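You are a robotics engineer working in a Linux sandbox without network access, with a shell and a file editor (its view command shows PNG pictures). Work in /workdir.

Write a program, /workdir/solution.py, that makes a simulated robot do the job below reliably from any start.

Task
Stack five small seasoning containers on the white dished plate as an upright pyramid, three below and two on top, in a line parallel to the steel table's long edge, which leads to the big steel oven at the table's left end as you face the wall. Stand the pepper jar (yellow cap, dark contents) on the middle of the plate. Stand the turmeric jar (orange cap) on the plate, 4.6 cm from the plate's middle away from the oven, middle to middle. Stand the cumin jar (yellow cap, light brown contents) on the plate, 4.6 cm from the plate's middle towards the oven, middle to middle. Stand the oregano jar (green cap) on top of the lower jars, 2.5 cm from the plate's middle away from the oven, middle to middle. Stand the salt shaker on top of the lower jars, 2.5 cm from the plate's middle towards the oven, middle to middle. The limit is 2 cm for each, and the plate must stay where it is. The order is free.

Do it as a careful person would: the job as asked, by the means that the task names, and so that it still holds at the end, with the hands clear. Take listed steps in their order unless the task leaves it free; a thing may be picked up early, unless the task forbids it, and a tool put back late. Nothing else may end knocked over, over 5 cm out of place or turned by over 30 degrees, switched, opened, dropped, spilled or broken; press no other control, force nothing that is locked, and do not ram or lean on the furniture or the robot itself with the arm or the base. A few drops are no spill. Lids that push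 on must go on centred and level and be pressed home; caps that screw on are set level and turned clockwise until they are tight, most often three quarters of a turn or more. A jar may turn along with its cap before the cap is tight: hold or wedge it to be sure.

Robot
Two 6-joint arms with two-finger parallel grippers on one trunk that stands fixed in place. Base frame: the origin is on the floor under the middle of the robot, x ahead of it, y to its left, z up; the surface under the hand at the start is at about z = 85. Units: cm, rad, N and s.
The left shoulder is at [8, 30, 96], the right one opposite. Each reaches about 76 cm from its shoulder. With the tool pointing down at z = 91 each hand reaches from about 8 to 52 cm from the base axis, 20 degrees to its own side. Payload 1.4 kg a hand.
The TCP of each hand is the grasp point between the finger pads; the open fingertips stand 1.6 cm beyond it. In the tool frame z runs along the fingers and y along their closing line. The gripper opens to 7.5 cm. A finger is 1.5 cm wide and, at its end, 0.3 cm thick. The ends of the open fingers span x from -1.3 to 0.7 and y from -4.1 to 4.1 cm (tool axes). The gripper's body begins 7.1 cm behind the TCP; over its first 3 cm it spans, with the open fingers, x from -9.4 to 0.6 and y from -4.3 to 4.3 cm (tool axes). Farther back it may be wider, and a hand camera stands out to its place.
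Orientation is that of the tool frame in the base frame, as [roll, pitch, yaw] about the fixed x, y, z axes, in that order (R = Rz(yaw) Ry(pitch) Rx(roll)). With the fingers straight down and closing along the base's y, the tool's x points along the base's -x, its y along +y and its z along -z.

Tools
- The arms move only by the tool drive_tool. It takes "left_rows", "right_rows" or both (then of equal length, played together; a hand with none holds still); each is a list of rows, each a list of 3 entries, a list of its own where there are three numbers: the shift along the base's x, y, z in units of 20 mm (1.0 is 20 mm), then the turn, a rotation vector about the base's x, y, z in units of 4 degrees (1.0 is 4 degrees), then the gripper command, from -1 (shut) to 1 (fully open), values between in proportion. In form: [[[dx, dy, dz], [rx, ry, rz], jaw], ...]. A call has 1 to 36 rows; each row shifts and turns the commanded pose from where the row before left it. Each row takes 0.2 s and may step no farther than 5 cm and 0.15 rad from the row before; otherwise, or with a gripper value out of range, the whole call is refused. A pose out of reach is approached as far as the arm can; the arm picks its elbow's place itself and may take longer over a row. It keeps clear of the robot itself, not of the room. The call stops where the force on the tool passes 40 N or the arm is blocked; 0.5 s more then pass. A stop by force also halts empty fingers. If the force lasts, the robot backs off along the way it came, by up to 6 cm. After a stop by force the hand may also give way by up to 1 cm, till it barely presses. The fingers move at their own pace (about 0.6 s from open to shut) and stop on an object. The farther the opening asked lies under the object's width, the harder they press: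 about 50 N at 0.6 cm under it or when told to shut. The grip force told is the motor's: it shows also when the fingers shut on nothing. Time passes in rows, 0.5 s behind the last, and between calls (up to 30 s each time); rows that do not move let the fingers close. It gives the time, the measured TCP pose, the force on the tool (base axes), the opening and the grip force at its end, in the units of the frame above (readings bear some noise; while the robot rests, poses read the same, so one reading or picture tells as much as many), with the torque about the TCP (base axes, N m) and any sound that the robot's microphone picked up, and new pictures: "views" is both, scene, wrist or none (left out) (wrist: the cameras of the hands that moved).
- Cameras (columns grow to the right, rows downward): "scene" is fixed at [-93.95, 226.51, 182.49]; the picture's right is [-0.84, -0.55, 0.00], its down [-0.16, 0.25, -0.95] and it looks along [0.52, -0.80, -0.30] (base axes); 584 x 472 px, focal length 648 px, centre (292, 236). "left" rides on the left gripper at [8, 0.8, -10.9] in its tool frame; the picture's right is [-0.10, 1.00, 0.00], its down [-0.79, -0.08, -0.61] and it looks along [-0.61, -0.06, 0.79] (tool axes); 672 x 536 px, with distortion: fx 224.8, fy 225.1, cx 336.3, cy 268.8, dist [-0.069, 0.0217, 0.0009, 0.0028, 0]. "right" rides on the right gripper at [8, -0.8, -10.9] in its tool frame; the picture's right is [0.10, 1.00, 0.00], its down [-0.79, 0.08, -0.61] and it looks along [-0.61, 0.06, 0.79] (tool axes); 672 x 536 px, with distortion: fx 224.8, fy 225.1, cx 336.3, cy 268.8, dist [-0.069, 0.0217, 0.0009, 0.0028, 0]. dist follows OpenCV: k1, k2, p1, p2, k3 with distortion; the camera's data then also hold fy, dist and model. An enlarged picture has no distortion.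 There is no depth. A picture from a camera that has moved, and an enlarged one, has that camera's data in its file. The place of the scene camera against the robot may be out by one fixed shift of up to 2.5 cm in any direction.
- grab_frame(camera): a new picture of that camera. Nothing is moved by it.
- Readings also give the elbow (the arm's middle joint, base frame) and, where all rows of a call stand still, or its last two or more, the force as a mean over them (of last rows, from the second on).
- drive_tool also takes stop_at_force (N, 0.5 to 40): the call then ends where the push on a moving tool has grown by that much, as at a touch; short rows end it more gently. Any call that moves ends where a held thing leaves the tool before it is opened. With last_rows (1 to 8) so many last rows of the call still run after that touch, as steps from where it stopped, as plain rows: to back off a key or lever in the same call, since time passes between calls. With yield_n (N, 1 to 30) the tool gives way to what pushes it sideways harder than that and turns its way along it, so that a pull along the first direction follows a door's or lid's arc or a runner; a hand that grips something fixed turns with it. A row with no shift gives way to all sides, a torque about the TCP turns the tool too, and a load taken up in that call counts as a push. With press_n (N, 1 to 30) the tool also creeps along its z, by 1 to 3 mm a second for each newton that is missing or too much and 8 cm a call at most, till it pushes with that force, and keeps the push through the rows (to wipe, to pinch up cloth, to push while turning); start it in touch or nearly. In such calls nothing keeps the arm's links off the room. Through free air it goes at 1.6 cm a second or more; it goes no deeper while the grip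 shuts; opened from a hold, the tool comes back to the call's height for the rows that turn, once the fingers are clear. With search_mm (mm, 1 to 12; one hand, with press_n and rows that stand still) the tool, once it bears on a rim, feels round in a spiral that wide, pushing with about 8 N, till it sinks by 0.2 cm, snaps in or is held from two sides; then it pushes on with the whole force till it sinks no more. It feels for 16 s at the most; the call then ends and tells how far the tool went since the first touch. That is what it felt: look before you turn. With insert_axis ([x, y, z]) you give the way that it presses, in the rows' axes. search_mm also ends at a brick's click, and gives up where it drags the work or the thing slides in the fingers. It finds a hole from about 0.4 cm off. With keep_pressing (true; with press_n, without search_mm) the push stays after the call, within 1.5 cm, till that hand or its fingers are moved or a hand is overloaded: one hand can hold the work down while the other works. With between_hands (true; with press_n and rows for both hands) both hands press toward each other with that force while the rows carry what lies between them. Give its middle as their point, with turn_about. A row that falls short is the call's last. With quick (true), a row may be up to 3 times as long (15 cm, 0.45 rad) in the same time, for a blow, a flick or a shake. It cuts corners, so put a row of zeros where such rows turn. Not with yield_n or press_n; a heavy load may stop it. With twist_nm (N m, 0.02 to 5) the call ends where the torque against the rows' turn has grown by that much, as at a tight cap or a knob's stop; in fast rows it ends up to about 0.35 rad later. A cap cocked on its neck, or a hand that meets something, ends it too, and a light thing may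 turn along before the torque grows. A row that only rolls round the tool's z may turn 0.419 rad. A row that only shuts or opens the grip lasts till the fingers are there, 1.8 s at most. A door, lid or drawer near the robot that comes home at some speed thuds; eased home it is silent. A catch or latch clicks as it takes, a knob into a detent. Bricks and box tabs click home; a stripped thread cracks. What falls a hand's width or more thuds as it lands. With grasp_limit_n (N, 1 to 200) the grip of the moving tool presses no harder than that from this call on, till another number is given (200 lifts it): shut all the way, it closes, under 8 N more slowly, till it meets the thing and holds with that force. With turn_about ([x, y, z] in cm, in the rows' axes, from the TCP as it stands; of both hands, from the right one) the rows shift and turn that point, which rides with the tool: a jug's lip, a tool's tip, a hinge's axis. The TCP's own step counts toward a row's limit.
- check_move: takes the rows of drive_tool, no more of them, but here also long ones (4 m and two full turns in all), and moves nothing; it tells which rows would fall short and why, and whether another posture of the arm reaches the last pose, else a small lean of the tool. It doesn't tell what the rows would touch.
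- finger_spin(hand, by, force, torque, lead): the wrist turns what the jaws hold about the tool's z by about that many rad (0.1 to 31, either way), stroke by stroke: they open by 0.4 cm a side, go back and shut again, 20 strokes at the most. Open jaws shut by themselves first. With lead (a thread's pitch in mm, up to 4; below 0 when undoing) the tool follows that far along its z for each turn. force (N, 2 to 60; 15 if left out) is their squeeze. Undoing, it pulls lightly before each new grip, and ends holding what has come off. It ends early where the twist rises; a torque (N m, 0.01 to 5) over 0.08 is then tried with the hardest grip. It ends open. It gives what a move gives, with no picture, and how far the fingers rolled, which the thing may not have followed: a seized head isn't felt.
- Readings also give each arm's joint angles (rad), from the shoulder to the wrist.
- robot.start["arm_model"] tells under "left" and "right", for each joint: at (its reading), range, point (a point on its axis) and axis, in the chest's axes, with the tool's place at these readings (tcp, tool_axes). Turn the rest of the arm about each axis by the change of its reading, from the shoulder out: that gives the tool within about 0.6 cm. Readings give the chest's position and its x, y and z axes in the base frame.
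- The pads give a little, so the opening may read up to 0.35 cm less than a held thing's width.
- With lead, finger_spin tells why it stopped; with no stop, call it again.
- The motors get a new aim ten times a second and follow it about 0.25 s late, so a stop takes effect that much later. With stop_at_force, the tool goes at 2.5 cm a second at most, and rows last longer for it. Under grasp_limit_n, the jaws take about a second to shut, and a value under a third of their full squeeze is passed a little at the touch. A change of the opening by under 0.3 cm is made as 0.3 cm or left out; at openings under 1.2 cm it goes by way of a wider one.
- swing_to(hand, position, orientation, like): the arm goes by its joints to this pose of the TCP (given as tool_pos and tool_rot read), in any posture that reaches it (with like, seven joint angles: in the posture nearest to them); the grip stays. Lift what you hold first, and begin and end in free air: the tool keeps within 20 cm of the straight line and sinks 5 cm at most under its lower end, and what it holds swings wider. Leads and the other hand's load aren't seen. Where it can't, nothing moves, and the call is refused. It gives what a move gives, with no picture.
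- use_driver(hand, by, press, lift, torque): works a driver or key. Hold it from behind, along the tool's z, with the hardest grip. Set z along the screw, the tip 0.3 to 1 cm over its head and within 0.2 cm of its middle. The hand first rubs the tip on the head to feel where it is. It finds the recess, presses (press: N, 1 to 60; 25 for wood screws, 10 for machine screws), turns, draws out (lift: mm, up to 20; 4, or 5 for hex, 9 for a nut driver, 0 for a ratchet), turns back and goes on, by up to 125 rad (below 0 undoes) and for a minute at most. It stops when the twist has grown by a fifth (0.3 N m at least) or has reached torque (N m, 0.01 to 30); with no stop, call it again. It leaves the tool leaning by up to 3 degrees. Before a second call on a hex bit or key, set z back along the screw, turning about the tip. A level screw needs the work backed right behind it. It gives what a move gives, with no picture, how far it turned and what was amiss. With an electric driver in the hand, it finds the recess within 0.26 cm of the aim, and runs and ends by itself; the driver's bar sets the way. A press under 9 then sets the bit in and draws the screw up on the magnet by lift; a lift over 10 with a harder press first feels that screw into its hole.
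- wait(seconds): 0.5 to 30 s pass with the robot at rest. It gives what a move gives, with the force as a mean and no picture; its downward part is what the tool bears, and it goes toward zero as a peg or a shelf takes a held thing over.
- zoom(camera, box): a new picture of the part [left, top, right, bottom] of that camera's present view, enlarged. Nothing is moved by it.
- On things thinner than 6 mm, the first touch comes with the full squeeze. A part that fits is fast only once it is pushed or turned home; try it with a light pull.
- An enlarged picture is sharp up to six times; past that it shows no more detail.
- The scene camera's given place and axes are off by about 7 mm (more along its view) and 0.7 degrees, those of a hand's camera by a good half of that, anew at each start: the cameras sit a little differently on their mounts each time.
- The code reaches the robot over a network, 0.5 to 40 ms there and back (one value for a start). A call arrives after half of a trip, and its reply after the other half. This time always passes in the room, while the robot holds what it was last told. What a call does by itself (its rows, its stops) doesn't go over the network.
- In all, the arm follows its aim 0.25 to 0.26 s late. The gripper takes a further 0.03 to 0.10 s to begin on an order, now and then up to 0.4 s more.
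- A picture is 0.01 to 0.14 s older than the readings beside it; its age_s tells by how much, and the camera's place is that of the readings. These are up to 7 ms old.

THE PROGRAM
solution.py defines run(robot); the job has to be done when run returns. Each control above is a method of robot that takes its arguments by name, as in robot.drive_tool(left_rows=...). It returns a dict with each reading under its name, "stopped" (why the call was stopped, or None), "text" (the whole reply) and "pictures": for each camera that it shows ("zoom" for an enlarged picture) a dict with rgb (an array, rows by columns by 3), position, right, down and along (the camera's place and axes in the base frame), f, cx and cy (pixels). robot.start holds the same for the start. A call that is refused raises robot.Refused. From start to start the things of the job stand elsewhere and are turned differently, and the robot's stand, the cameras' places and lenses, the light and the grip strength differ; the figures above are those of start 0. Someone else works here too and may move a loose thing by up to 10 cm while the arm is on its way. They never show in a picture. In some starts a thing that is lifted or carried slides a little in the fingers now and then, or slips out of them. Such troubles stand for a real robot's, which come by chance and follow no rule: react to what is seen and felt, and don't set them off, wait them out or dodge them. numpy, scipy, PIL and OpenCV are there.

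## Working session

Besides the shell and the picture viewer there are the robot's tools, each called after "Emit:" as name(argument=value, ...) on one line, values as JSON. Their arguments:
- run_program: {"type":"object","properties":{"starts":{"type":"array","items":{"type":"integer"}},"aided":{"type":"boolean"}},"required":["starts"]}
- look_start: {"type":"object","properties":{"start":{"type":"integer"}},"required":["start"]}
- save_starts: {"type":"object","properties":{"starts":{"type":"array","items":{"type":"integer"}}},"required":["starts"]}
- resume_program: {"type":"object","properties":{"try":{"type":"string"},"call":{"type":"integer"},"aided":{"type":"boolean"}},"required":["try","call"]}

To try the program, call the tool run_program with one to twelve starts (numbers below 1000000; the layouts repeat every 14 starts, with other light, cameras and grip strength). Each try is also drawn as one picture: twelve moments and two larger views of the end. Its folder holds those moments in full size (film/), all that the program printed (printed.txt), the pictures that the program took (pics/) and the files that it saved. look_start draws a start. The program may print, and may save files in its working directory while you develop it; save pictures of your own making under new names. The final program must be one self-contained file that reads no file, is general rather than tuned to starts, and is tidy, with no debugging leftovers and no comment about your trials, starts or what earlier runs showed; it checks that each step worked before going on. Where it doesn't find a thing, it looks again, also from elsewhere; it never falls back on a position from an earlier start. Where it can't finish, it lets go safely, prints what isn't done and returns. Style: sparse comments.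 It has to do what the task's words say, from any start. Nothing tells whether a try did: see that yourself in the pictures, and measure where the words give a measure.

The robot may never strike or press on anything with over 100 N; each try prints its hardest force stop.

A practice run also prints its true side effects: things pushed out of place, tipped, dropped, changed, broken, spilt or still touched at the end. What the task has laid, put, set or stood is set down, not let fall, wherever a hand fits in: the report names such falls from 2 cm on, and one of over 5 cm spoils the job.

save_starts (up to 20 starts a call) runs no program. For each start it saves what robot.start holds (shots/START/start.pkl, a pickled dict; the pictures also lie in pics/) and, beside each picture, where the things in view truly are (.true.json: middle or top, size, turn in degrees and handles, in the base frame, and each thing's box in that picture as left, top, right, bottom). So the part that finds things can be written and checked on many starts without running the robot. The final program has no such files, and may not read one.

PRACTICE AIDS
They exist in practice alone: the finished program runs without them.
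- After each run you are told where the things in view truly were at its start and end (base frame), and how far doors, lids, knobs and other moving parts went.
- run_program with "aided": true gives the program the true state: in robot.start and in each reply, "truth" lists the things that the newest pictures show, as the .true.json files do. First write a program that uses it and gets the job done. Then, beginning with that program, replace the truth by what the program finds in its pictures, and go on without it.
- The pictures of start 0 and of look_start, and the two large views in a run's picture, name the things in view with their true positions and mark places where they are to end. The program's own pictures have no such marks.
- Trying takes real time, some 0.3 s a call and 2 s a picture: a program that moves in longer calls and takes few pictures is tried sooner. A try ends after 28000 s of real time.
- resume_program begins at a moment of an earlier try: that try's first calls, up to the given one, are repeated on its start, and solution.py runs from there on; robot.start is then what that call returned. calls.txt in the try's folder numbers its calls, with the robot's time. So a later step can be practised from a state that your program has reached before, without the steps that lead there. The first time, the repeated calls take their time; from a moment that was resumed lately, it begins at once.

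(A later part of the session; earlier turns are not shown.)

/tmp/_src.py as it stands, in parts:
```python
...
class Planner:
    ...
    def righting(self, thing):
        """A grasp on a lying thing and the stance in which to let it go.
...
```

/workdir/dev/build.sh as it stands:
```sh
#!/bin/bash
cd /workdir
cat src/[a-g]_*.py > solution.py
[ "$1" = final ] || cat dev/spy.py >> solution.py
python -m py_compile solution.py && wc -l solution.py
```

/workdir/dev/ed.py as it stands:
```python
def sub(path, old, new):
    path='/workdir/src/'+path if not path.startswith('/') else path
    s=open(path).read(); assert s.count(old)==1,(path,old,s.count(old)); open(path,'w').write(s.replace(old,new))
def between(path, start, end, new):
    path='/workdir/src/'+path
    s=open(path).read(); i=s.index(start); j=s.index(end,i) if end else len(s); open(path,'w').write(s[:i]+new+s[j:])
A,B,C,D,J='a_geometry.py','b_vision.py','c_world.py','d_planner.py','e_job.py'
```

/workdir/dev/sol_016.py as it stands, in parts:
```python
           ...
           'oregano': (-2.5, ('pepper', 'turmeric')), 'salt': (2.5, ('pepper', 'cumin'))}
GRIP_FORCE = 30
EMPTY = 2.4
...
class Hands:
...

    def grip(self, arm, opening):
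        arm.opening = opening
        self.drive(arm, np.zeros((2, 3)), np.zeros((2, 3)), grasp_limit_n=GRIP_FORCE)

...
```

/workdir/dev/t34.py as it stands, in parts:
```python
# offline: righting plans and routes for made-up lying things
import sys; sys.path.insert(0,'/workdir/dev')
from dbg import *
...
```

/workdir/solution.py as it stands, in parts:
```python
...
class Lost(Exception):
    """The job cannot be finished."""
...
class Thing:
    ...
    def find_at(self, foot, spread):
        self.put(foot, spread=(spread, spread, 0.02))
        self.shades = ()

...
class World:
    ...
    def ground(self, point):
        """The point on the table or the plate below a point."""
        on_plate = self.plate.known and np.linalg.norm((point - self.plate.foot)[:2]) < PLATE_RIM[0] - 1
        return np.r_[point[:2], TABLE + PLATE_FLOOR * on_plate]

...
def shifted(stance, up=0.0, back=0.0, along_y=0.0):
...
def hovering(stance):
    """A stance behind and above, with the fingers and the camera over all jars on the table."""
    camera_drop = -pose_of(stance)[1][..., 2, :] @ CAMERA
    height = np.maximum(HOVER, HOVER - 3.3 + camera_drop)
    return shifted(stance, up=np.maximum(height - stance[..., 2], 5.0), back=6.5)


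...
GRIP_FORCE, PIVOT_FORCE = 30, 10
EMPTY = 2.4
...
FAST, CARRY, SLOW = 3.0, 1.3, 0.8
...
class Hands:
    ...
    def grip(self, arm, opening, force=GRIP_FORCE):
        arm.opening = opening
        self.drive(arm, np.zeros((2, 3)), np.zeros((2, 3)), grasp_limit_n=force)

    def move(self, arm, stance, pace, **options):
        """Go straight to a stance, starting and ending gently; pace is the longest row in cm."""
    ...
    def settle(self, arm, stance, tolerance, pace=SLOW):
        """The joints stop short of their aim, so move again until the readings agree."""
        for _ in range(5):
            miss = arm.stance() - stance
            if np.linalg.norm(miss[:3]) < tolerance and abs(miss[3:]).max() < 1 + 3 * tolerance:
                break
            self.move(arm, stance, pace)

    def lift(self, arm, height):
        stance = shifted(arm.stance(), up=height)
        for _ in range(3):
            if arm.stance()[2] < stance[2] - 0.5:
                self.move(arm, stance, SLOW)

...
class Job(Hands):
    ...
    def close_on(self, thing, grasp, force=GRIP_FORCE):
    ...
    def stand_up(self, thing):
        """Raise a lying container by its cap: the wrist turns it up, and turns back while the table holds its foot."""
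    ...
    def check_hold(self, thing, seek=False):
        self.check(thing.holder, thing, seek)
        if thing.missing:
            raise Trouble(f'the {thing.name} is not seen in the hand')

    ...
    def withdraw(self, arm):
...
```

```bash
cd /workdir; cat src/d_*.py
```

```text
PITCHES = np.arange(35.0, 77.0, 4.0)
HEADINGS = np.arange(-90.0, 91.0, 6.0)
HOVER = TABLE + 17.5
NEAR = 5.0
CARRY_HEIGHT = 2.2
LYING_GRIP = 2.3
CAMERA = np.array([8.7, 0.0, -11.8])


def hand_balls(side, width):
    """Balls that cover the gripper: tool x, y, z, radius, and the room that each should have."""
    z = np.array([1.7, 1.1, 0.5, -0.2, -1.0, -1.8, -2.6, -3.5, -4.5, -5.6])
    half = np.interp(z, [-5.6, -4.2, -2.3, -1.25, 0.2, 1.8], [2.3, 1.9, 1.1, 0.7, 0.47, 0.25]) / 2
    back = np.interp(z, [-5.6, -3.0, 1.7], [-7.5, -4.5, -0.45])
    room = np.interp(z, [-5.6, 0.0], [1.2, 0.5])
    balls = [np.c_[(0.75 - half) * (1 - k) + (back + half) * k, finger * (width / 2 + half), z, half, room]
             for finger in (-1, 1) for k in (0, 0.5, 1)]
    balls.append([(x, y, -8.4, 1.9, 1.5) for x in (-0.9, -4.4, -7.9) for y in (-2.8, 0, 2.8)])
    balls.append([(x, 0, -12.2, 1.0, 1.5) for x in (0, 2, 4, 6)] + [(*CAMERA + [0, 0.8 * side, 0], 2.0, 1.2)])
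    balls.append([(-4.3, 0, z, 3.5, 1.5) for z in (-12.0, -16.7)])
    return np.concatenate(balls)


def link_balls(hand, q):
    elbow, knuckle, wrist = forward(hand, q)[2][2:5]
    centres = [(knuckle + wrist) / 2] + [knuckle + k * (elbow - knuckle) for k in (0, 0.25, 0.5, 0.75, 1)]
    return np.stack(centres, -2), np.tile([4.0, 1.5], (len(centres), 1))


def load_balls(thing):
    foot, axis = thing.local()
    frame = frame_facing(axis, np.array([0.0, 1.0, 0.0]))
    radius = thing.radius
    rim = rings([(radius - 0.3, 0.3)], CIRCLE[::4])
    core = np.outer(np.linspace(radius, thing.height - radius + 0.5, 5), UP)
    sizes = np.r_[[0.3] * len(rim), [radius] * len(core)]
    return np.c_[foot + np.r_[rim, core] @ frame, sizes, np.ones(len(sizes))]


def shifted(stance, up=0.0, back=0.0, along_y=0.0):
    stance = np.array(stance, float)
    heading = np.radians(stance[..., 4] + 180 * (stance[..., 3] < 0))
    stance[..., 0] -= back * np.cos(heading)
    stance[..., 1] += along_y - back * np.sin(heading)
    stance[..., 2] += up
    return stance


def grip_point(thing, height):
    foot, axis = thing.pose()
    return np.maximum(foot + axis * height, [-np.inf, -np.inf, TABLE + LYING_GRIP])


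def gripping(point, pitch, heading):
    """The stance that holds a thing round a point of its axis."""
    return shifted(np.stack(np.broadcast_arrays(*point, pitch, heading), -1), back=0.3)


def backed(stance, distance):
    return shifted(stance, up=0.65 * distance, back=0.75 * distance)


def upright_pitch(thing):
    axis = thing.local()[1]
    return np.degrees(np.arctan2(-axis[0], -axis[2]))


def standing(thing, goal, pitch, heading):
    """The stance that has a held thing's foot on the goal."""
    stance = np.stack(np.broadcast_arrays(*goal, pitch, heading), -1)
    stance[..., :3] -= pose_of(stance)[1] @ thing.local()[0]
    return stance


def hovering(stance):
    """A stance behind and above, with the fingers and the camera over all jars on the table."""
    camera_drop = -pose_of(stance)[1][..., 2, :] @ CAMERA
    height = np.maximum(HOVER, HOVER - 3.3 + camera_drop)
    return shifted(stance, up=np.maximum(height - stance[..., 2], 5.0), back=6.5)


def effort(start, end):
    """Length of a move in cm, with turns counted in."""
    step = end - start
    return np.maximum(np.linalg.norm(step[..., :3], axis=-1), np.linalg.norm(step[..., 3:], axis=-1) / 1.6)


Grasp = namedtuple('Grasp', 'rating arm height width pitch heading')


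class Planner:
    def __init__(self, world):
        self.world = world
        self.random = np.random.default_rng(0)
        self.variety = 0.0

    def posts(self, arm, skip=(), floor=TABLE):
        """Upright cylinders (x, y, radius, bottom, top) that cover what an arm must keep off."""
        posts = [(50.0, 0.0, 500.0, 0.0, floor), (0.0, 0.0, 16.0, 0.0, 150.0)]
        for thing in self.world.known():
            if not thing.holder and thing not in skip:
                posts += thing.posts()
        if arm:
            other = self.world.other(arm)
            pos, rot = other.pose()
            balls = hand_balls(other.side, OPEN)[[0, 30, 64, 73, 75]]
            for x, y, z in np.r_[pos + balls[:, :3] @ rot.T, link_balls(other.hand, other.joints_for(pos, rot)[0])[0]]:
                posts.append((x, y, 7.5, z - 7.5, z + 7.5))
        return np.array(posts)

    @staticmethod
    def ease(arm, stances):
        """How far stances are from the arm's limits: 1 is comfortable, 0 is at the limit."""
        q, spare = arm.joints_for(*pose_of(stances))
        margin = np.minimum(q - JOINT_LOW, JOINT_HIGH - q)
        return np.minimum((spare - 0.3) / 2.5, (margin[..., [0, 1, 3, 4, 5]].min(-1) - 0.03) / 0.25)

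    @staticmethod
    def room(arm, poses, width, posts, load=None, least=0.0):
        """For each pose, the smallest ratio of a gap to the gap wanted there."""
        pos, rot = poses
        balls = hand_balls(arm.side, width)
        if load:
            balls = np.r_[balls, load_balls(load)]
        links, link_sizes = link_balls(arm.hand, arm.joints_for(pos, rot)[0])
        centres = np.concatenate([pos[:, None] + balls[:, :3] @ rot.transpose(0, 2, 1), links], 1)
        radius, wanted = np.r_[balls[:, 3:], link_sizes].T
        ratios = np.full(centres.shape[:2], np.inf)
        for x, y, post_radius, bottom, top in posts:
            out = np.hypot(centres[..., 0] - x, centres[..., 1] - y) - post_radius
            over = np.maximum(centres[..., 2] - top, bottom - centres[..., 2])
            gaps = np.where((out > 0) & (over > 0), np.hypot(out, over), np.maximum(out, over)) - radius
            ratios = np.minimum(ratios, gaps / np.maximum(wanted, least * np.interp(top - TABLE, [0, 2, 6], [0.5, 0.75, 1.0])))
        return ratios.min(1)

    def rate(self, arm, thing, stances, width):
        """For stances at a thing: how safely the hand, opened to a width, comes to it and leaves it."""
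        flat = stances.reshape(-1, 5)
        near, hover = backed(flat, NEAR), hovering(flat)
        ease = np.min([self.ease(arm, stage) for stage in (flat, shifted(flat, up=3.5), hover)], 0)
        rating, fit = np.full(len(flat), -9.0), ease > 0
        if fit.any():
            posts = self.posts(arm, [thing])
            stages = flat, (flat + near) / 2, near, (near + hover) / 2
            room = np.min([self.room(arm, pose_of(stage[fit]), width, posts) for stage in stages], 0)
            rating[fit] = np.minimum(room, 1 + 0.2 * np.minimum(room - 1, 2)) + 0.5 * (np.minimum(ease[fit], 1) - 1)
        straight = np.degrees(np.arctan2(flat[:, 1] - 30 * arm.side, flat[:, 0] - 6))
        return (rating - 0.001 * abs(flat[:, 4] - straight) - 0.002 * abs(straight)).reshape(stances.shape[:-1])

    def transfer(self, thing, foot, goal):
        """The best way to bring a standing thing to a goal; the grip on the body is the safer if it fits."""
        grid = np.meshgrid(PITCHES, HEADINGS, indexing='ij')
        options = []
        for (height, width), bonus in zip(thing.grips, (0.8, 0.0)):
            picks, places = gripping(foot + UP * height, *grid), gripping(goal + UP * height, *grid)
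            for arm in self.world.arms:
                pick = self.rate(arm, thing, picks, width + 2.2)
                place = self.rate(arm, thing, places, width + 0.9).max(1, keepdims=True)
                worst = np.minimum(pick, place)
                leeway = np.maximum(minimum_filter1d(place, 3, axis=0), 0)
                score = worst + 0.3 * (pick + leeway) - 0.0003 * (grid[0] - 50) ** 2 + bonus * (worst > 0.6)
                score += self.variety * (self.random.normal(size=score.shape) + self.random.normal()) * (worst > 0.5)
                best = np.unravel_index(score.argmax(), score.shape)
                options.append((score[best], Grasp(worst[best], arm, height, width, *picks[best][3:])))
        return max(options, key=lambda option: option[0])[1]

    def righting(self, thing):
        """A grasp on a lying thing and the stance in which to let it go.

        That stands it up with the hand turned over. Where this is out of reach, it lays it down better placed for that.
        """
        height, width = thing.grips[0]
        axis = thing.pose()[1]
        pitches, headings = np.arange(26.0, 51.0, 8.0), np.arange(-180.0, 180.0, 10.0)
        spots = self.free_spots(thing, thing.foot - [8, 0, 0])[:150:5]

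        def rated(arm, points, pitches, opening):
            stances = np.array([gripping(point, *np.meshgrid(pitches, headings, indexing='ij')) for point in points])
            distance = np.linalg.norm(stances[..., :2] - thing.foot[:2], axis=-1)
            return stances, np.minimum(self.rate(arm, thing, stances, opening), 1.0) - 0.005 * distance

        def misfit(azimuth):
            # The closing fingers turn it into line with them, if it is not too far out.
            return (((headings - azimuth + 180) % 360 - 180) / 45) ** 2

        points = np.r_[[grip_point(thing, height)], spots + UP * LYING_GRIP]
        lying = {arm: rated(arm, points, pitches, OPEN) for arm in self.world.arms}
        upright = {arm: rated(arm, spots + UP * height, pitches - 90, width + 1.4) for arm in self.world.arms}
        onward = np.max([np.minimum(lying[arm][1][1:], upright[arm][1].max((0, 2))[:, None]).max(1) for arm in lying], 0)
        to_cap, options = np.degrees(np.arctan2(axis[1], axis[0])), []
        for arm, (stances, rating) in lying.items():
            ways = [(180, *upright[arm])]
            for turned in (0, 180):
                later = (onward[:, None] - misfit(headings[:, None] + turned + 180)).max(2)
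                ways.append((turned, stances[1:], np.minimum(rating[1:], later[:, None]) - 0.4))
            for (turned, ends, worth), k in itertools.product(ways, range(len(pitches))):
                picks = rating[0, k] - misfit(to_cap + turned)
                start, end = stances[0, k, picks.argmax()], ends[:, k].reshape(-1, 5)[worth[:, k].argmax()]
                swing = forward(arm.hand, np.linspace(*arm.joints_for(*pose_of(hovering(np.array([start, end]))))[0], 20))[:2]
                if self.room(arm, swing, OPEN, self.posts(arm, [thing]) + [0, 0, 2, 0, 2]).min() > 0:
                    options.append((Grasp(min(picks.max() - 0.3 * (end[3] > 0), worth[:, k].max()), arm, height, width, *start[3:]), end))
        return max(options, key=lambda option: option[0].rating)

    def delivery(self, thing, goal):
        """The best way to stand a held thing on a goal: its rating, the thing's lean and the heading."""
        arm = thing.holder
        leans, headings = np.meshgrid([0.0, -1.5, 1.5, -3.0, 3.0], HEADINGS)
        rating = self.rate(arm, thing, standing(thing, goal, upright_pitch(thing) + leans, headings), arm.width + 0.9)
        rating[upright_pitch(thing) + leans < 20] = -9.0
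        best = np.argmax(rating - 0.0005 * abs(headings - arm.stance()[4]) - 0.07 * leans ** 2)
        return rating.flat[best], leans.flat[best], headings.flat[best]

    def widest(self, arm, stance, thing, width, extras):
        """The widest opening that keeps the fingers off the neighbours."""
        posts = self.posts(arm, [thing])
        poses = pose_of([backed(stance, distance) for distance in (0, 1.2, 2.5, NEAR)])
        fitting = [extra for extra in extras if self.room(arm, poses, width + extra, posts).min() > 0.5 + 0.2 * extra]
        return min(width + max(fitting, default=min(extras)), OPEN)

    def free_spots(self, thing, near):
        """Places on the table, well apart from all else, the nearest to a point first."""
        low, high = self.world.extent
        spots = np.stack(np.meshgrid(*(np.arange(a + 2.5, b - 2.4, 3.0) for a, b in zip(low, high)), [TABLE]), -1).reshape(-1, 3)
        spots = np.r_[[np.r_[np.clip(near[:2], low + 2.5, high - 2.5), TABLE]], spots]
        for x, y, radius, _, _ in self.posts(None, [thing])[1:]:
            spots = spots[np.hypot(spots[:, 0] - x, spots[:, 1] - y) > radius + 5.5]
        return spots[np.argsort(np.linalg.norm(spots - near, axis=1))]

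    def waypoints(self, start, end):
        """Columns of stances at both ends and scattered round them."""
        share = np.r_[0, 1, np.clip(self.random.uniform(-0.3, 1.5, 70), 0, 1)][:, None]
        scatter = self.random.normal(size=(len(share), 5)) * self.random.uniform(0.3, 1.0, share.shape) * [13, 13, 0, 0, 20]
        scatter[:2] = 0
        levels = np.r_[min(start[2], end[2]) + np.array([0, 1.5, 4, 10, 15, 22]), max(start[2], end[2])]
        stances = np.repeat(start + share * (end - start) + scatter, len(levels), 0)
        stances[:, 2] = np.tile(levels, len(share))
        return stances

    def route(self, arm, end, load=None):
        """Stances that lead the hand clear to `end`; a load is kept low, an empty hand above all jars."""
        ends = np.array([arm.stance(), end])
        posts = self.posts(arm, floor=TABLE if load else TABLE + JAR_CAP[-1][1])
        room = partial(self.room, arm, width=arm.width if load else OPEN, posts=posts, load=load, least=2.0)
        end_room, end_ease = room(pose_of(ends)), self.ease(arm, ends)

        def fault(stances):
            # Close to the ends, no more is asked for than they have themselves.
            slack = 0.05 * effort(stances[:, None], ends) - 0.1
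            return (np.maximum(np.minimum((end_room + slack).min(1), 1.0) - room(pose_of(stances)), 0)
                    + np.maximum(np.minimum((end_ease + 0.3 * slack).min(1), 0.3) - self.ease(arm, stances), 0))

        nodes = self.waypoints(*ends)
        nodes = np.r_[ends, nodes[fault(nodes) < 0.2]]
        lengths, heights = effort(nodes[:, None], nodes), nodes[:, 2] - nodes[:, 2].min()
        risks = (np.minimum(np.linspace(heights[:, None], heights[None], 7), 3.5) ** 2).mean(0)
        costs = 5 + lengths * (1 + 0.3 * risks * bool(load))
        faults = {}
        for _ in range(1500):
            before = dijkstra(costs, indices=0, return_predecessors=True)[1]
            path = [1]
            while path[0]:
                path.insert(0, before[path[0]])
            legs = list(zip(path, path[1:]))
            fresh = [leg for leg in legs if leg not in faults]
            for i, j in fresh:
                faults[i, j] = fault(np.linspace(nodes[i], nodes[j], int(lengths[i, j] / 1.2) + 2)).max()
                costs[i, j] += 600 * faults[i, j] ** 2 + 1e4 * (faults[i, j] > 0.45)
            if not fresh:
                if max(faults[leg] for leg in legs) > 0.45:
                    break
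                return nodes[path[1:]]
        raise Trouble(f'no clear way for the {arm.hand} arm')
```

```bash
cd /workdir; cat src/e_*.py; cat dev/spy.py; cat dev/x_resume.py
```

```text
PARK = (36, 38, 111, 56, -30)
LOOKOUTS = [(35, 36, 112, 40, 5), (42, 18, 113, 47, -8), PARK, (52, 28, 112, 44, -5),
            (30, 24, 108, 26, -10), (42, 46, 110, 48, 15), (46, 16, 112, 48, -35)]
# For each container: its place along y from the plate's middle, and what it stands on.
PYRAMID = {'pepper': (0.0, ()), 'turmeric': (-4.6, ()), 'cumin': (4.6, ()),
           'oregano': (-2.5, ('pepper', 'turmeric')), 'salt': (2.5, ('pepper', 'cumin'))}
GRIP_FORCE, PIVOT_FORCE = 30, 10
EMPTY = 2.4
MOST_STEPS = 30
FAST, CARRY, SLOW = 3.0, 1.3, 0.8


def mirrored(stance, arm):
    return np.array(stance, float) * [1, arm.side, 1, 1, arm.side]


class Hands:
    """Moving and looking."""

    def __init__(self, robot):
        self.robot = robot
        self.world = World(robot.start)
        self.planner = Planner(self.world)

    def drive(self, arm, shifts, turns, **options):
        jaw = 2 * arm.opening / OPEN - 1
        rows = [[list(shift / 2), list(np.degrees(twist) / 4), jaw] for shift, twist in zip(shifts, turns)]
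        for first in range(0, len(rows), 36):
            reply = self.robot.drive_tool(**{arm.hand + '_rows': rows[first:first + 36]}, **options)
            for each in self.world.arms:
                each.note(reply)
            load = self.world.load_of(arm)
            if load and arm.width < EMPTY:
                load.drop()
                raise Trouble(f'the {load.name} slipped out')
            if reply['stopped']:
                arm.lead = np.zeros(6)
                raise Trouble(f"the {arm.hand} arm was stopped: {reply['stopped']}")

    def grip(self, arm, opening, force=GRIP_FORCE):
        arm.opening = opening
        self.drive(arm, np.zeros((2, 3)), np.zeros((2, 3)), grasp_limit_n=force)

    def move(self, arm, stance, pace, **options):
        """Go straight to a stance, starting and ending gently; pace is the longest row in cm."""
        start = arm.stance()
        length = effort(start, stance)
        share = (1 - np.cos(np.linspace(0, np.pi, int(np.ceil(1.55 * length / pace)) + 2)[:, None])) / 2
        q = arm.joints_for(*pose_of(start + share * (stance - start)))[0]
        q += (1 - share) * (inverse(arm.hand, *arm.read)[0] - q[0])
        # Friction holds each joint back, so its aim leads the way it is going.
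        lead, gain = arm.lead, np.interp(length, [0.5, 2.0], [0.3, 2.5])
        for row, step in enumerate(np.diff(q, axis=0), 1):
            arm.lead = np.clip(arm.lead + gain * step, -JOINT_LAG, JOINT_LAG)
            q[row] += arm.lead - lead
        pos, rot = forward(arm.hand, q)[:2]
        self.drive(arm, np.diff(pos, axis=0), turn_between(rot[:-1], rot[1:]), **options)

    def settle(self, arm, stance, tolerance, pace=SLOW):
        """The joints stop short of their aim, so move again until the readings agree."""
        for _ in range(5):
            miss = arm.stance() - stance
            if np.linalg.norm(miss[:3]) < tolerance and abs(miss[3:]).max() < 1 + 3 * tolerance:
                break
            self.move(arm, stance, pace)

    def lift(self, arm, height):
        stance = shifted(arm.stance(), up=height)
        for _ in range(3):
            if arm.stance()[2] < stance[2] - 0.5:
                self.move(arm, stance, SLOW)

    def travel(self, arm, stance):
        """Bring an empty hand to a stance."""
        if effort(arm.stance(), stance) > 2.5:
            for corner in self.planner.route(arm, stance):
                if effort(arm.stance(), corner) > 1.5:
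                    self.move(arm, corner, FAST)

    def park(self, arm):
        self.travel(arm, mirrored(PARK, arm))

    def picture(self, arm):
        return arm.view_of(self.robot.grab_frame(camera=arm.hand)['pictures'][arm.hand])

    def look(self, arm, seek=False):
        """Update the estimate from this arm's camera. Returns the things that were seen."""
        return self.world.observe(self.picture(arm), [] if seek else None)

    def watch(self, arm, point):
        """Like look, with an enlarged picture around a point."""
        view = arm.camera()
        pixel = view.project(point)
        if view.depth(point) < 5 or not view.inside(pixel, 20):
            return set()
        half = np.clip(15 * view.focal[0] / view.depth(point), 48, 150) * np.array([1.2, 1.0])
        pixel = np.clip(pixel, half, view.size - half)
        box = [int(value) for value in np.r_[pixel - half, pixel + half]]
        return self.world.observe(arm.view_of(self.robot.zoom(camera=arm.hand, box=box)['pictures']['zoom']))

    def check(self, arm, thing, seek=False):
        """Look at a thing, from the other hand too if this one does not see it."""
        if thing not in self.look(arm, seek):
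            self.watch(self.world.other(arm), thing.foot + UP * 4)

    def survey(self):
        """Raise the hands, find where their cameras sit, and make the first map."""
        world, views = self.world, []
        for arm in world.arms:
            fingers = [arm.start_view]
            for stance in (shifted(arm.stance(), up=11), mirrored(LOOKOUTS[0], arm)):
                self.move(arm, stance, FAST)
                fingers.append(self.picture(arm))
            arm.camera_shift = find_camera_shift(fingers, arm.mount)
            views.append(fingers[-1])
        for lookout in LOOKOUTS[1:3]:
            for arm in world.arms:
                self.move(arm, mirrored(lookout, arm), FAST)
                views.append(self.picture(arm))
        world.align(views)
        for view in views:
            world.observe(view)
        for view in views:
            world.observe(view, views)

    def search(self):
        """Look from one place after another until nothing is missing."""
        world, views = self.world, []
        lost = [thing for thing in world.containers if thing.missing]
        for lookout in [PARK] + LOOKOUTS:
            if not world.missing() and (len(views) >= 4 or not lost):
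                break
            for arm in world.arms:
                self.travel(arm, mirrored(lookout, arm))
                views.append(self.picture(arm))
                world.observe(views[-1], views)
            if len(views) >= 4:
                for thing in lost:
                    world.find_lying(thing, views[-4:])
        if world.missing():
            raise Lost('not found: ' + ', '.join(thing.name for thing in world.missing()))
        world.take_stock()


class Job(Hands):
    def __init__(self, robot):
        super().__init__(robot)
        self.placings = Counter()

    def close_on(self, thing, grasp, force=GRIP_FORCE):
        arm, planned = grasp.arm, thing.foot

        def stance(distance=0.0):
            return backed(gripping(grip_point(thing, grasp.height), grasp.pitch, grasp.heading), distance)

        def confirm(spread):
            thing.loosen((spread, spread, 0.0))
            self.check(arm, thing, seek=True)
            if thing.missing or np.linalg.norm(thing.foot - planned) > 2.0:
                raise Trouble(f'the {thing.name} is not where it was')

        self.park(self.world.other(arm))
        self.travel(arm, hovering(stance()))
        confirm(0.5)
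        if thing.upright:
            self.grip(arm, self.planner.widest(arm, stance(), thing, grasp.width, (1.6, 2.2, 3.2)))
        self.settle(arm, stance(NEAR), 0.6, CARRY)
        confirm(0.2)
        self.settle(arm, stance(), 0.5)
        confirm(0.1)
        self.settle(arm, stance(), 0.3)
        self.grip(arm, 0.0, force)
        if abs(arm.width - grasp.width) > 0.6:
            self.grip(arm, grasp.width + 1.6)
            thing.misses += 1
            raise Trouble(f'the fingers missed the {thing.name}')

    def pick(self, thing, grasp):
        self.close_on(thing, grasp)
        thing.take(grasp.arm)
        self.lift(grasp.arm, CARRY_HEIGHT)

    def stand_up(self, thing):
        """Raise a lying container by its cap: the wrist turns it up, and turns back while the table holds its foot."""
        grasp, strokes = self.planner.raising(thing)
        if grasp.rating < -0.3:
            raise Lost(f'the {thing.name} lies out of reach')
        arm = grasp.arm
        self.close_on(thing, grasp, PIVOT_FORCE)
        thing.misses += 1
        for stance in strokes:
            self.settle(arm, stance, 0.4)
        self.grip(arm, 0.0)
        if arm.width < EMPTY:
            raise Trouble(f'the {thing.name} did not come up')
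        thing.put(arm.pose()[0] - UP * grasp.height)
        thing.take(arm)
        thing.loosen(0.3, 8.0)
        self.set_aside(thing)

    def check_hold(self, thing, seek=False):
        self.check(thing.holder, thing, seek)
        if thing.missing:
            raise Trouble(f'the {thing.name} is not seen in the hand')

    def carry(self, thing, stance_now):
        """Bring a load to stance_now(); plan anew whenever it slides or something else has moved."""
        world, arm = self.world, thing.holder

        def layout():
            return np.array([each.local()[0] for each in world.things])

        self.check_hold(thing, seek=True)
        for _ in range(6):
            clearance = thing.foot[2] - world.ground(thing.foot)[2]
            if clearance < CARRY_HEIGHT - 0.7:
                self.lift(arm, CARRY_HEIGHT - clearance)
            path, planned = [arm.stance(), *self.planner.route(arm, stance_now(), thing)], layout()
            if effort(*path[-2:]) > 13:
                path.insert(-1, path[-1] + (path[-2] - path[-1]) * 8 / effort(*path[-2:]))
            for corner in path[1:]:
                if effort(arm.stance(), corner) > 1.0:
                    self.settle(arm, corner, 0.9, CARRY)
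                    self.check_hold(thing, seek=thing.foot[2] < TABLE + 6)
                    if (np.linalg.norm(layout() - planned, axis=1) > np.where([each.holder for each in world.things], 0.7, 1.5)).any():
                        break
            else:
                return
        raise Trouble(f'the {thing.name} does not stay put in the hand')

    def place(self, thing, goal_now, needs=(), away=0):
        """Stand the held thing on goal_now(), which hangs on the things `needs`; come in from the side `away` along y."""
        arm, observer = thing.holder, self.world.other(thing.holder)
        lean, heading, allowance = 0.0, 0.0, np.zeros(3)

        def stance(up=0.0, aside=0.0, play=1.5):
            pitch = upright_pitch(thing) + lean
            pitch = np.clip(arm.stance()[3], pitch - play, pitch + play)
            return shifted(standing(thing, goal_now() + allowance, pitch, heading), up=up, along_y=aside * away)

        def approach():
            nonlocal lean, heading
            rating, lean, heading = self.planner.delivery(thing, goal_now())
            if rating < 0.2 or needs and self.world.held_at(thing) > thing.height - 0.2:
                raise Trouble(f'the {thing.name} has to be taken anew')
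            return stance(3.0 if needs and goal_now()[2] < TABLE + 2 else 2.2, 1.8, play=0.0)

        def check():
            self.check_hold(thing)
            self.watch(observer, goal_now() + UP * 3)
            if any(other.misses > 2 for other in needs) or np.linalg.norm(goal_now() - planned) > 1.5:
                raise Trouble(f'the place of the {thing.name} has changed')

        def miss():
            return (thing.foot - goal_now()) * [1, 1, 0]

        self.carry(thing, approach)
        planned = goal_now()
        self.watch(observer, planned + UP * 3)
        if any(other.misses for other in needs):
            check()
        self.settle(arm, stance(1.0, 0.4), 0.5)
        for tolerance in (0.45, 0.6, np.inf):
            for _ in range(3):
                check()
                if np.linalg.norm(miss() - allowance) < 0.3 or not needs:
                    break
                self.settle(arm, stance(0.7), 0.25)
            for _ in range(3):
                self.move(arm, stance(-0.15), SLOW / 2)
                check()
                if thing.foot[2] < goal_now()[2] + 0.2:
                    break
            if np.linalg.norm(miss()) < tolerance or not needs:
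                break
            allowance -= 0.4 * miss()
            self.lift(arm, 1.1)
        self.release(thing, goal_now()[2])
        self.watch(observer, thing.foot + UP * 3)

    def release(self, thing, height):
        arm = thing.holder
        opening = self.planner.widest(arm, arm.stance(), thing, arm.width, (0.9, 1.4, 2.0, 2.8))
        thing.put(np.r_[thing.foot[:2], height], spread=(0.25, 0.25, 0.1), tilt=1.5)
        self.grip(arm, opening)
        self.withdraw(arm)
        self.look(arm)

    def withdraw(self, arm):
        start = arm.stance()
        if start[2] < HOVER - 2 or self.planner.room(arm, pose_of([start]), OPEN, self.planner.posts(arm), least=1.8)[0] < 1:
            if arm.opening:
                self.move(arm, backed(start, NEAR), SLOW)
                self.move(arm, hovering(start), FAST)
            else:
                self.move(arm, shifted(start, up=max(HOVER - start[2], 4.0)), CARRY)
        self.grip(arm, OPEN)

    def set_aside(self, thing):
        """Stand a held thing on the nearest free place of the table."""
        for spot in self.planner.free_spots(thing, thing.foot)[:25]:
            if self.planner.delivery(thing, spot)[0] > 0.6:
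                return self.place(thing, lambda: spot)
        raise Trouble(f'no free place for the {thing.name}')

    def lower_blindly(self, thing):
        """Last resort: it hangs no higher than it was taken, so go down that far or until it meets something."""
        arm, ground = thing.holder, self.world.ground(thing.foot)
        thing.recall_hold()
        end = standing(thing, ground - 0.2 * UP, upright_pitch(thing), arm.stance()[4])
        with suppress(Trouble):
            self.move(arm, np.r_[end[:2], arm.stance()[2], end[3:]], SLOW)
            for _ in range(2):
                self.move(arm, end, SLOW, stop_at_force=25)
        if thing.holder:
            self.release(thing, ground[2])

    def free_hands(self):
        for arm in self.world.arms:
            for way in (self.set_aside, self.set_aside, self.lower_blindly):
                if self.world.load_of(arm):
                    with suppress(Trouble):
                        self.grip(arm, 0.0)
                        way(self.world.load_of(arm))
            self.withdraw(arm)

    def supports(self, thing):
        return [getattr(self.world, name) for name in PYRAMID[thing.name][1]]

    def goal(self, thing):
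        """Where a container's foot belongs, with a little air to its neighbours."""
        along, supports = PYRAMID[thing.name][0], self.supports(thing)
        if supports:
            tops = [foot + axis * JAR_CAP[-1][1] for foot, axis in map(Thing.pose, supports)]
            middle = np.mean(tops, 0)
            return np.array([middle[0], middle[1] + 0.2 * np.sign(along), max(top[2] for top in tops)])
        middle = (self.world.pepper if along else self.world.plate).foot
        return np.array([middle[0], middle[1] + along + 0.2 * np.sign(along), TABLE + PLATE_FLOOR])

    def in_place(self, thing):
        along, supports = PYRAMID[thing.name]
        foot, axis = thing.pose()
        miss = foot - self.world.plate.foot - [0, along, PLATE_FLOOR + JAR_CAP[-1][1] * bool(supports)]
        return not thing.missing and np.linalg.norm(miss[:2]) < 1.6 and abs(miss[2]) < 0.8 and angle_between(axis, UP) < 8

    def in_the_way(self, thing):
        """The containers that rest on a thing or keep it from its goal, the highest first."""
        goal, found = self.goal(thing), []
        for other in self.world.containers:
            over = [np.linalg.norm((other.foot - foot)[:2]) < 4.2 and other.foot[2] > foot[2] + 5 for foot in (thing.foot, goal)]
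            beside = not self.in_place(other) and np.linalg.norm(other.foot - goal) < 6.0
            if other is not thing and (any(over) or beside):
                found.append(other)
        return sorted(found, key=lambda other: -other.foot[2])

    def undone(self):
        """What is left to do, in order. While nothing is on top, the lower row is held to a closer limit."""
        world = self.world
        stacked = any(thing.foot[2] > TABLE + 5 for thing in world.containers)
        return [thing for thing in (getattr(world, name) for name in PYRAMID) if not self.in_place(thing)
                or not stacked and self.placings[thing] < 3 and np.linalg.norm(thing.foot - self.goal(thing)) > 0.8]

    def shift(self, thing, spots, then=None):
        """Stand a thing on the best of some free spots, to be moved on from there to `then`."""
        def rating(spot):
            legs = [(thing.foot, spot)] + ([(spot, then)] if then is not None else [])
            return min(min(self.planner.transfer(thing, *leg).rating for leg in legs), 1.0)

        if not len(spots):
            raise Lost(f'no free place for the {thing.name}')
        spot = max(spots, key=rating)
        self.pick(thing, self.planner.transfer(thing, thing.foot, spot))
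        self.place(thing, lambda: spot)

    def advance(self, thing):
        """One step towards a container's goal."""
        world, planner = self.world, self.planner
        for other in world.containers:
            if not other.upright:
                return self.stand_up(other)
        if self.in_the_way(thing):
            other = self.in_the_way(thing)[0]
            other = next((top for top in self.in_the_way(other) if top.foot[2] > other.foot[2] + 5), other)
            return self.shift(other, planner.free_spots(other, other.foot - [12, 0, 0])[:30:5])
        goal, along = self.goal(thing), PYRAMID[thing.name][0]
        grasp = planner.transfer(thing, thing.foot, goal)
        if grasp.rating < 0.4:
            return self.shift(thing, planner.free_spots(thing, np.array([50.0, 0.0, TABLE]))[:60:6], goal)
        self.pick(thing, grasp)
        self.place(thing, lambda: self.goal(thing), self.supports(thing) or [world.pepper if along else world.plate], np.sign(along))
        self.placings[thing] += 1
        planner.variety = 0.0

    def work(self):
        world = self.world
        self.survey()
        for _ in range(MOST_STEPS):
            try:
                self.free_hands()
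                for arm in world.arms:
                    self.park(arm)
                self.search()
                if not self.undone():
                    for arm in world.arms:
                        self.park(arm)
                        self.look(arm, seek=True)
                    if not self.undone() and not world.missing():
                        return
                else:
                    self.advance(self.undone()[0])
            except Trouble as trouble:
                print(trouble)
                self.planner.variety += 0.04
        raise Lost('too many tries')

    def give_up(self, reason):
        with suppress(Trouble, self.robot.Refused):
            self.free_hands()
            for arm in self.world.arms:
                self.park(arm)
        print(f'Stopped, {reason}. Not in place:', ', '.join(thing.name for thing in self.world.containers if not self.in_place(thing)))


def run(robot):
    job = Job(robot)
    try:
        job.work()
        print('The pyramid stands.')
    except (Lost, Trouble, robot.Refused) as reason:
        job.give_up(reason)


# ---- practice only ----
import sys, pickle, time, traceback, zlib
LOG = dict(calls=[], notes=[], obs=[])
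def strip(reply):
    return {**reply, 'pictures': {k: {a: b for a, b in v.items() if a != 'rgb'} for k, v in reply.get('pictures', {}).items()}}
class Spy:
    def __init__(self, robot):
        self.r = robot; self.start = robot.start; self.Refused = robot.Refused; self.t = 0; self.count = 0
        LOG['start'] = strip(self.start)
    def __getattr__(self, name):
        def call(**kw):
            reply = getattr(self.r, name)(**kw)
            LOG['calls'].append((name, kw, strip(reply)))
            self.t = reply.get('time_s', self.t)
            for p in reply.get('pictures', {}).values():
                p['number'] = self.count; p['truth'] = reply.get('truth', []); self.count += 1
            return reply
        return call
def note(*a):
    LOG['notes'].append('[%d %.0fs] ' % (len(LOG['calls']), SPY.t) + ' '.join(str(x) for x in a))
def short(x):
    if isinstance(x, (Thing,)): return x.name
    if isinstance(x, Arm): return x.hand
    if isinstance(x, (np.ndarray, np.floating, float)): return np.array2string(np.asarray(x), precision=2, suppress_small=True, separator=' ', max_line_width=999).replace('\n', '')
    if isinstance(x, (tuple, list, set)): return '(' + ','.join(short(y) for y in x) + ')'
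    if isinstance(x, dict): return '{' + ' '.join(short(k)[:3] + ':' + short(v) for k, v in x.items()) + '}'
    if isinstance(x, View): return 'view'
    return '' if callable(x) else str(x)
def trace(cls, name, before=False, after=True):
    if not hasattr(cls, name): return
    f = getattr(cls, name)
    def g(self, *a, **k):
        if before: note('>>', name, short(a))
        r = f(self, *a, **k)
        if after and not (name == 'discover' and not r): note('  ', name, short(a), '->', short(r))
        return r
    setattr(cls, name, g)
for n in ('survey', 'pick', 'place', 'withdraw', 'raise_up', 'set_aside', 'give_up', 'shift', 'release', 'lower_blindly', 'stand_up'): trace(Job, n, True, False)
for n in ('transfer', 'delivery', 'widest', 'route', 'raising'): trace(Planner, n)
_sweep = World.sweep
def sweep(self, thing, probes, views):
    r = _sweep(self, thing, probes, views); note('   sweep', thing.name, len(views), short(r)); return r
World.sweep = sweep
_view_of = Arm.view_of
def view_of(self, picture):
    v = _view_of(self, picture); v.number = picture.get('number'); v.truth = picture.get('truth', []); return v
Arm.view_of = view_of
_observe = World.observe
def observe(self, view, *a, **k):
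    LOG['obs'].append(dict(number=view.number, hand=view.arm.hand, state=self.state.copy(), cov=self.cov.copy(), readings=view.readings, truth=view.truth,
        things=[(t.name, t.rest_axis, t.holder and t.holder.hand, t.known, t.misses) for t in self.things],
        arms=[(a.pictured_at, a.camera_shift) for a in self.arms]))
    seen = _observe(self, view, *a, **k); r = self.shares
    errs = []
    for t in self.known():
        nm = {'salt': 'salt shaker', 'plate': 'side plate', 'timer': 'kitchen timer'}.get(t.name, 'spice jar')
        foot, axis = t.pose(); mid = foot + axis * {'salt shaker': 4.4, 'side plate': 1.0, 'kitchen timer': 1.7}.get(nm, 5.0)
        c = [(mid - x['centre'], x['tilt']) for x in view.truth if x['name'] == nm]
        if t in r:
            e = min(c, key=lambda e: np.linalg.norm(e[0])) if c else None
            errs.append('%s%s %.1f' % (t.name[:3], '*' if t.holder else '', r[t]) + (' %.1f,%.1f,%.1f' % tuple(e[0]) if e else '') + (' t%.0f/%s' % (angle_between(axis, UP), e and e[1]) if angle_between(axis, UP) > 0.7 or (e and e[1]) else ''))
    note('   obs', len(LOG['obs']) - 1, view.arm.hand[0], 'z' if not view.dist.any() else ' ', ' | '.join(errs))
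    if 'HOOK' in globals(): HOOK(self, view, r)
    return seen
World.observe = observe
_drive = Job.drive
def drive(self, arm, *a, **k):
    try: return _drive(self, arm, *a, **k)
    finally:
        r = LOG['calls'][-1][2]
        note('      drive', arm.hand[0], len(a[0]), short(arm.stance()), 'w', arm.width, r[arm.hand + '_finger_force'], *[(t['name'][:4], t['tilt']) for t in r.get('truth', []) if t.get('tilt', 0) > 4 and t['name'] != 'lid'], 'F', r[arm.hand + '_ft_force'], r['stopped'] or '', 'SOUND' if 'sound' in r['text'].lower() else '')
Job.drive = drive
_print = print
def print(*a): note('!!', *a); _print('[%d]' % len(LOG['calls']), *a)
_put = Thing.put
_run = run
def run(robot):
    global SPY
    SPY = Spy(robot); t0 = time.process_time()
    try: _run(SPY)
    except Exception:
        note(traceback.format_exc()); print(traceback.format_exc()[-600:])
    note('cpu', time.process_time() - t0)
    if 'REPLAY' not in globals():
        open('notes.txt', 'w').write('\n'.join(LOG['notes']))
        pickle.dump(LOG, open('log.pkl', 'wb'))
_fs = Thing.follow_slide
def follow_slide(self, view):
    before = self.foot; r = _fs(self, view); d = self.foot - before
    if np.linalg.norm(d) > 0.01 and sys._getframe(1).f_code.co_name != 'hang': note('SLIDE', self.name, short(d.round(1)))
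    return r
Thing.follow_slide = follow_slide
_fl = World.find_lying
def find_lying(self, thing, views):
    _fl(self, thing, views); note('   find_lying', thing.name, thing.missing, short(thing.pose()))
World.find_lying = find_lying

_run2 = run
class Fresh:
    def __init__(self, robot):
        self.r = robot; self.Refused = robot.Refused
        z = [[[0, 0, 0], [0, 0, 0], 1.0]] * 3
        self.start = robot.drive_tool(left_rows=z, right_rows=z, views='both')
    def __getattr__(self, n): return getattr(self.r, n)
def run(robot): _run2(Fresh(robot))
```

```bash
cd /workdir; cat > /tmp/e1.py <<'EOF'
import sys; sys.path.insert(0,'/workdir/dev')
from ed import *
sub(J,"GRIP_FORCE, PIVOT_FORCE = 30, 10","GRIP_FORCE = 30")
sub(J,"def grip(self, arm, opening, force=GRIP_FORCE):","def grip(self, arm, opening):")
sub(J,"grasp_limit_n=force)","grasp_limit_n=GRIP_FORCE)")
sub(J,"def close_on(self, thing, grasp, force=GRIP_FORCE):","def close_on(self, thing, grasp):")
sub(J,"self.grip(arm, 0.0, force)","self.grip(arm, 0.0)")
sub(J,"def move(self, arm, stance, pace, **options):","def move(self, arm, stance, pace, by_joints=False, **options):")
sub(J,"""[0]
        q += (1 - share)""","""[0]
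        if by_joints:
            q = q[0] + share * (q[-1] - q[0])
        q += (1 - share)""")
sub(J,"""    def travel(self, arm, stance):""","""    def lower(self, arm, height):
        \"\"\"Go straight down to a height, or until something is met.\"\"\"
        stance = shifted(arm.stance(), up=height - arm.stance()[2])
        with suppress(Trouble):
            for _ in range(2):
                self.move(arm, stance, SLOW, stop_at_force=25)

    def travel(self, arm, stance):""")
between(J,"    def stand_up(self, thing):","    def check_hold(",'''    def stand_up(self, thing):
        """Stand a lying container up, or lay it where that can be done. The next search tells how it went."""
        grasp, end = self.planner.righting(thing)
        arm = grasp.arm
        self.close_on(thing, grasp)
        above = hovering(arm.stance())
        thing.find_at(self.world.ground(end[:3]), 1.0)
        thing.misses = 1
        with suppress(Trouble):
            self.lift(arm, 3.5)
            self.move(arm, above, CARRY)
            self.move(arm, hovering(end), CARRY, by_joints=True)
            self.settle(arm, shifted(end, up=4.5), 0.5, CARRY)
        if arm.width > EMPTY:
            self.lower(arm, end[2] - 0.2)
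        self.grip(arm, grasp.width + 1.4)
        self.withdraw(arm)
        self.move(arm, above, FAST, by_joints=True)

''')
sub(J,"""            for _ in range(2):
                self.move(arm, end, SLOW, stop_at_force=25)
        if thing.holder:
            self.release""","""        if thing.holder:
            self.lower(arm, end[2])
        if thing.holder:
            self.release""")
sub(D,"""        return max(options, key=lambda option: option[0].rating)
""","""        if all(grasp.rating < -0.2 for grasp, _ in options):
            raise Lost(f'the {thing.name} lies out of reach')
        return max(options, key=lambda option: option[0].rating)
""")
sub('/workdir/dev/spy.py',"'raising'","'righting'")
EOF
python /tmp/e1.py; dev/build.sh; cat dev/x_resume.py >> solution.py; echo "MOST_STEPS = 5" >> solution.py
```

```text
1859 solution.py
```

Emit:
resume_program(try="017_start0", call=97, aided=true)

```text
start 0: the program ran to its end; ended at 264 s after 62 calls; force stops 0; side effects: salt shaker tipped; salt shaker was let fall 4 cm into its place; picture: runs/021_start0/film.png
truly, at the start (base frame, cm): spice jar middle [44.0, 4.5, 90.0], turned -90.0 degrees; side plate middle [53.3, 25.6, 86.0], turned -90.0 degrees; spice jar middle [59.0, -4.0, 90.0], turned 7.0 degrees; spice jar middle [62.8, 40.6, 90.0], turned -97.0 degrees; spice jar middle [51.2, 8.2, 90.0], turned -87.0 degrees; steel table top top [56.6, 45.0, 85.0], turned -90.0 degrees; salt shaker middle [42.5, 43.3, 89.4], turned 77.0 degrees; lid middle [51.2, 8.2, 94.4], turned -87.0 degrees; lid middle [62.8, 40.6, 94.4], turned -97.0 degrees; lid middle [44.0, 4.5, 94.4], turned -90.0 degrees; dial middle [68.0, 22.5, 89.8], turned to 0.0 degrees (shut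 0.0, open 355.0); kitchen timer middle [68.0, 22.5, 86.7], turned -90.0 degrees; box lid middle [67.6, 33.0, 72.0], turned -90.0 degrees; lid middle [59.0, -4.0, 94.4], turned 7.0 degrees; box lid middle [67.6, -11.0, 72.0], turned -90.0 degrees
truly, at the end (base frame, cm): spice jar middle [44.0, 4.5, 90.0], turned -90.0 degrees; side plate middle [53.3, 25.6, 86.0], turned -90.0 degrees; spice jar middle [59.0, -4.0, 90.0], turned 7.0 degrees; spice jar middle [62.8, 40.6, 90.0], turned -97.0 degrees; spice jar middle [53.9, 8.3, 90.0], turned 85.0 degrees; steel table top top [56.6, 45.0, 85.0], turned -90.0 degrees; salt shaker middle [45.0, 43.9, 86.9], turned 111.0 degrees; lid middle [62.8, 40.6, 94.4], turned -97.0 degrees; lid middle [44.0, 4.5, 94.4], turned -90.0 degrees; lid middle [53.9, 8.3, 94.4], turned 85.0 degrees; dial middle [68.0, 22.5, 89.8], turned to 0.0 degrees (shut 0.0, open 355.0); kitchen timer middle [68.0, 22.5, 86.7], turned -90.0 degrees
truly, parts that move: dial turns from 0 (shut) to 355 (open) degrees: 0 at the start, 0 to 0 on the way, 0 at the end
[61] Stopped, the salt lies out of reach. Not in place: pepper, cumin, turmeric, oregano, salt
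```

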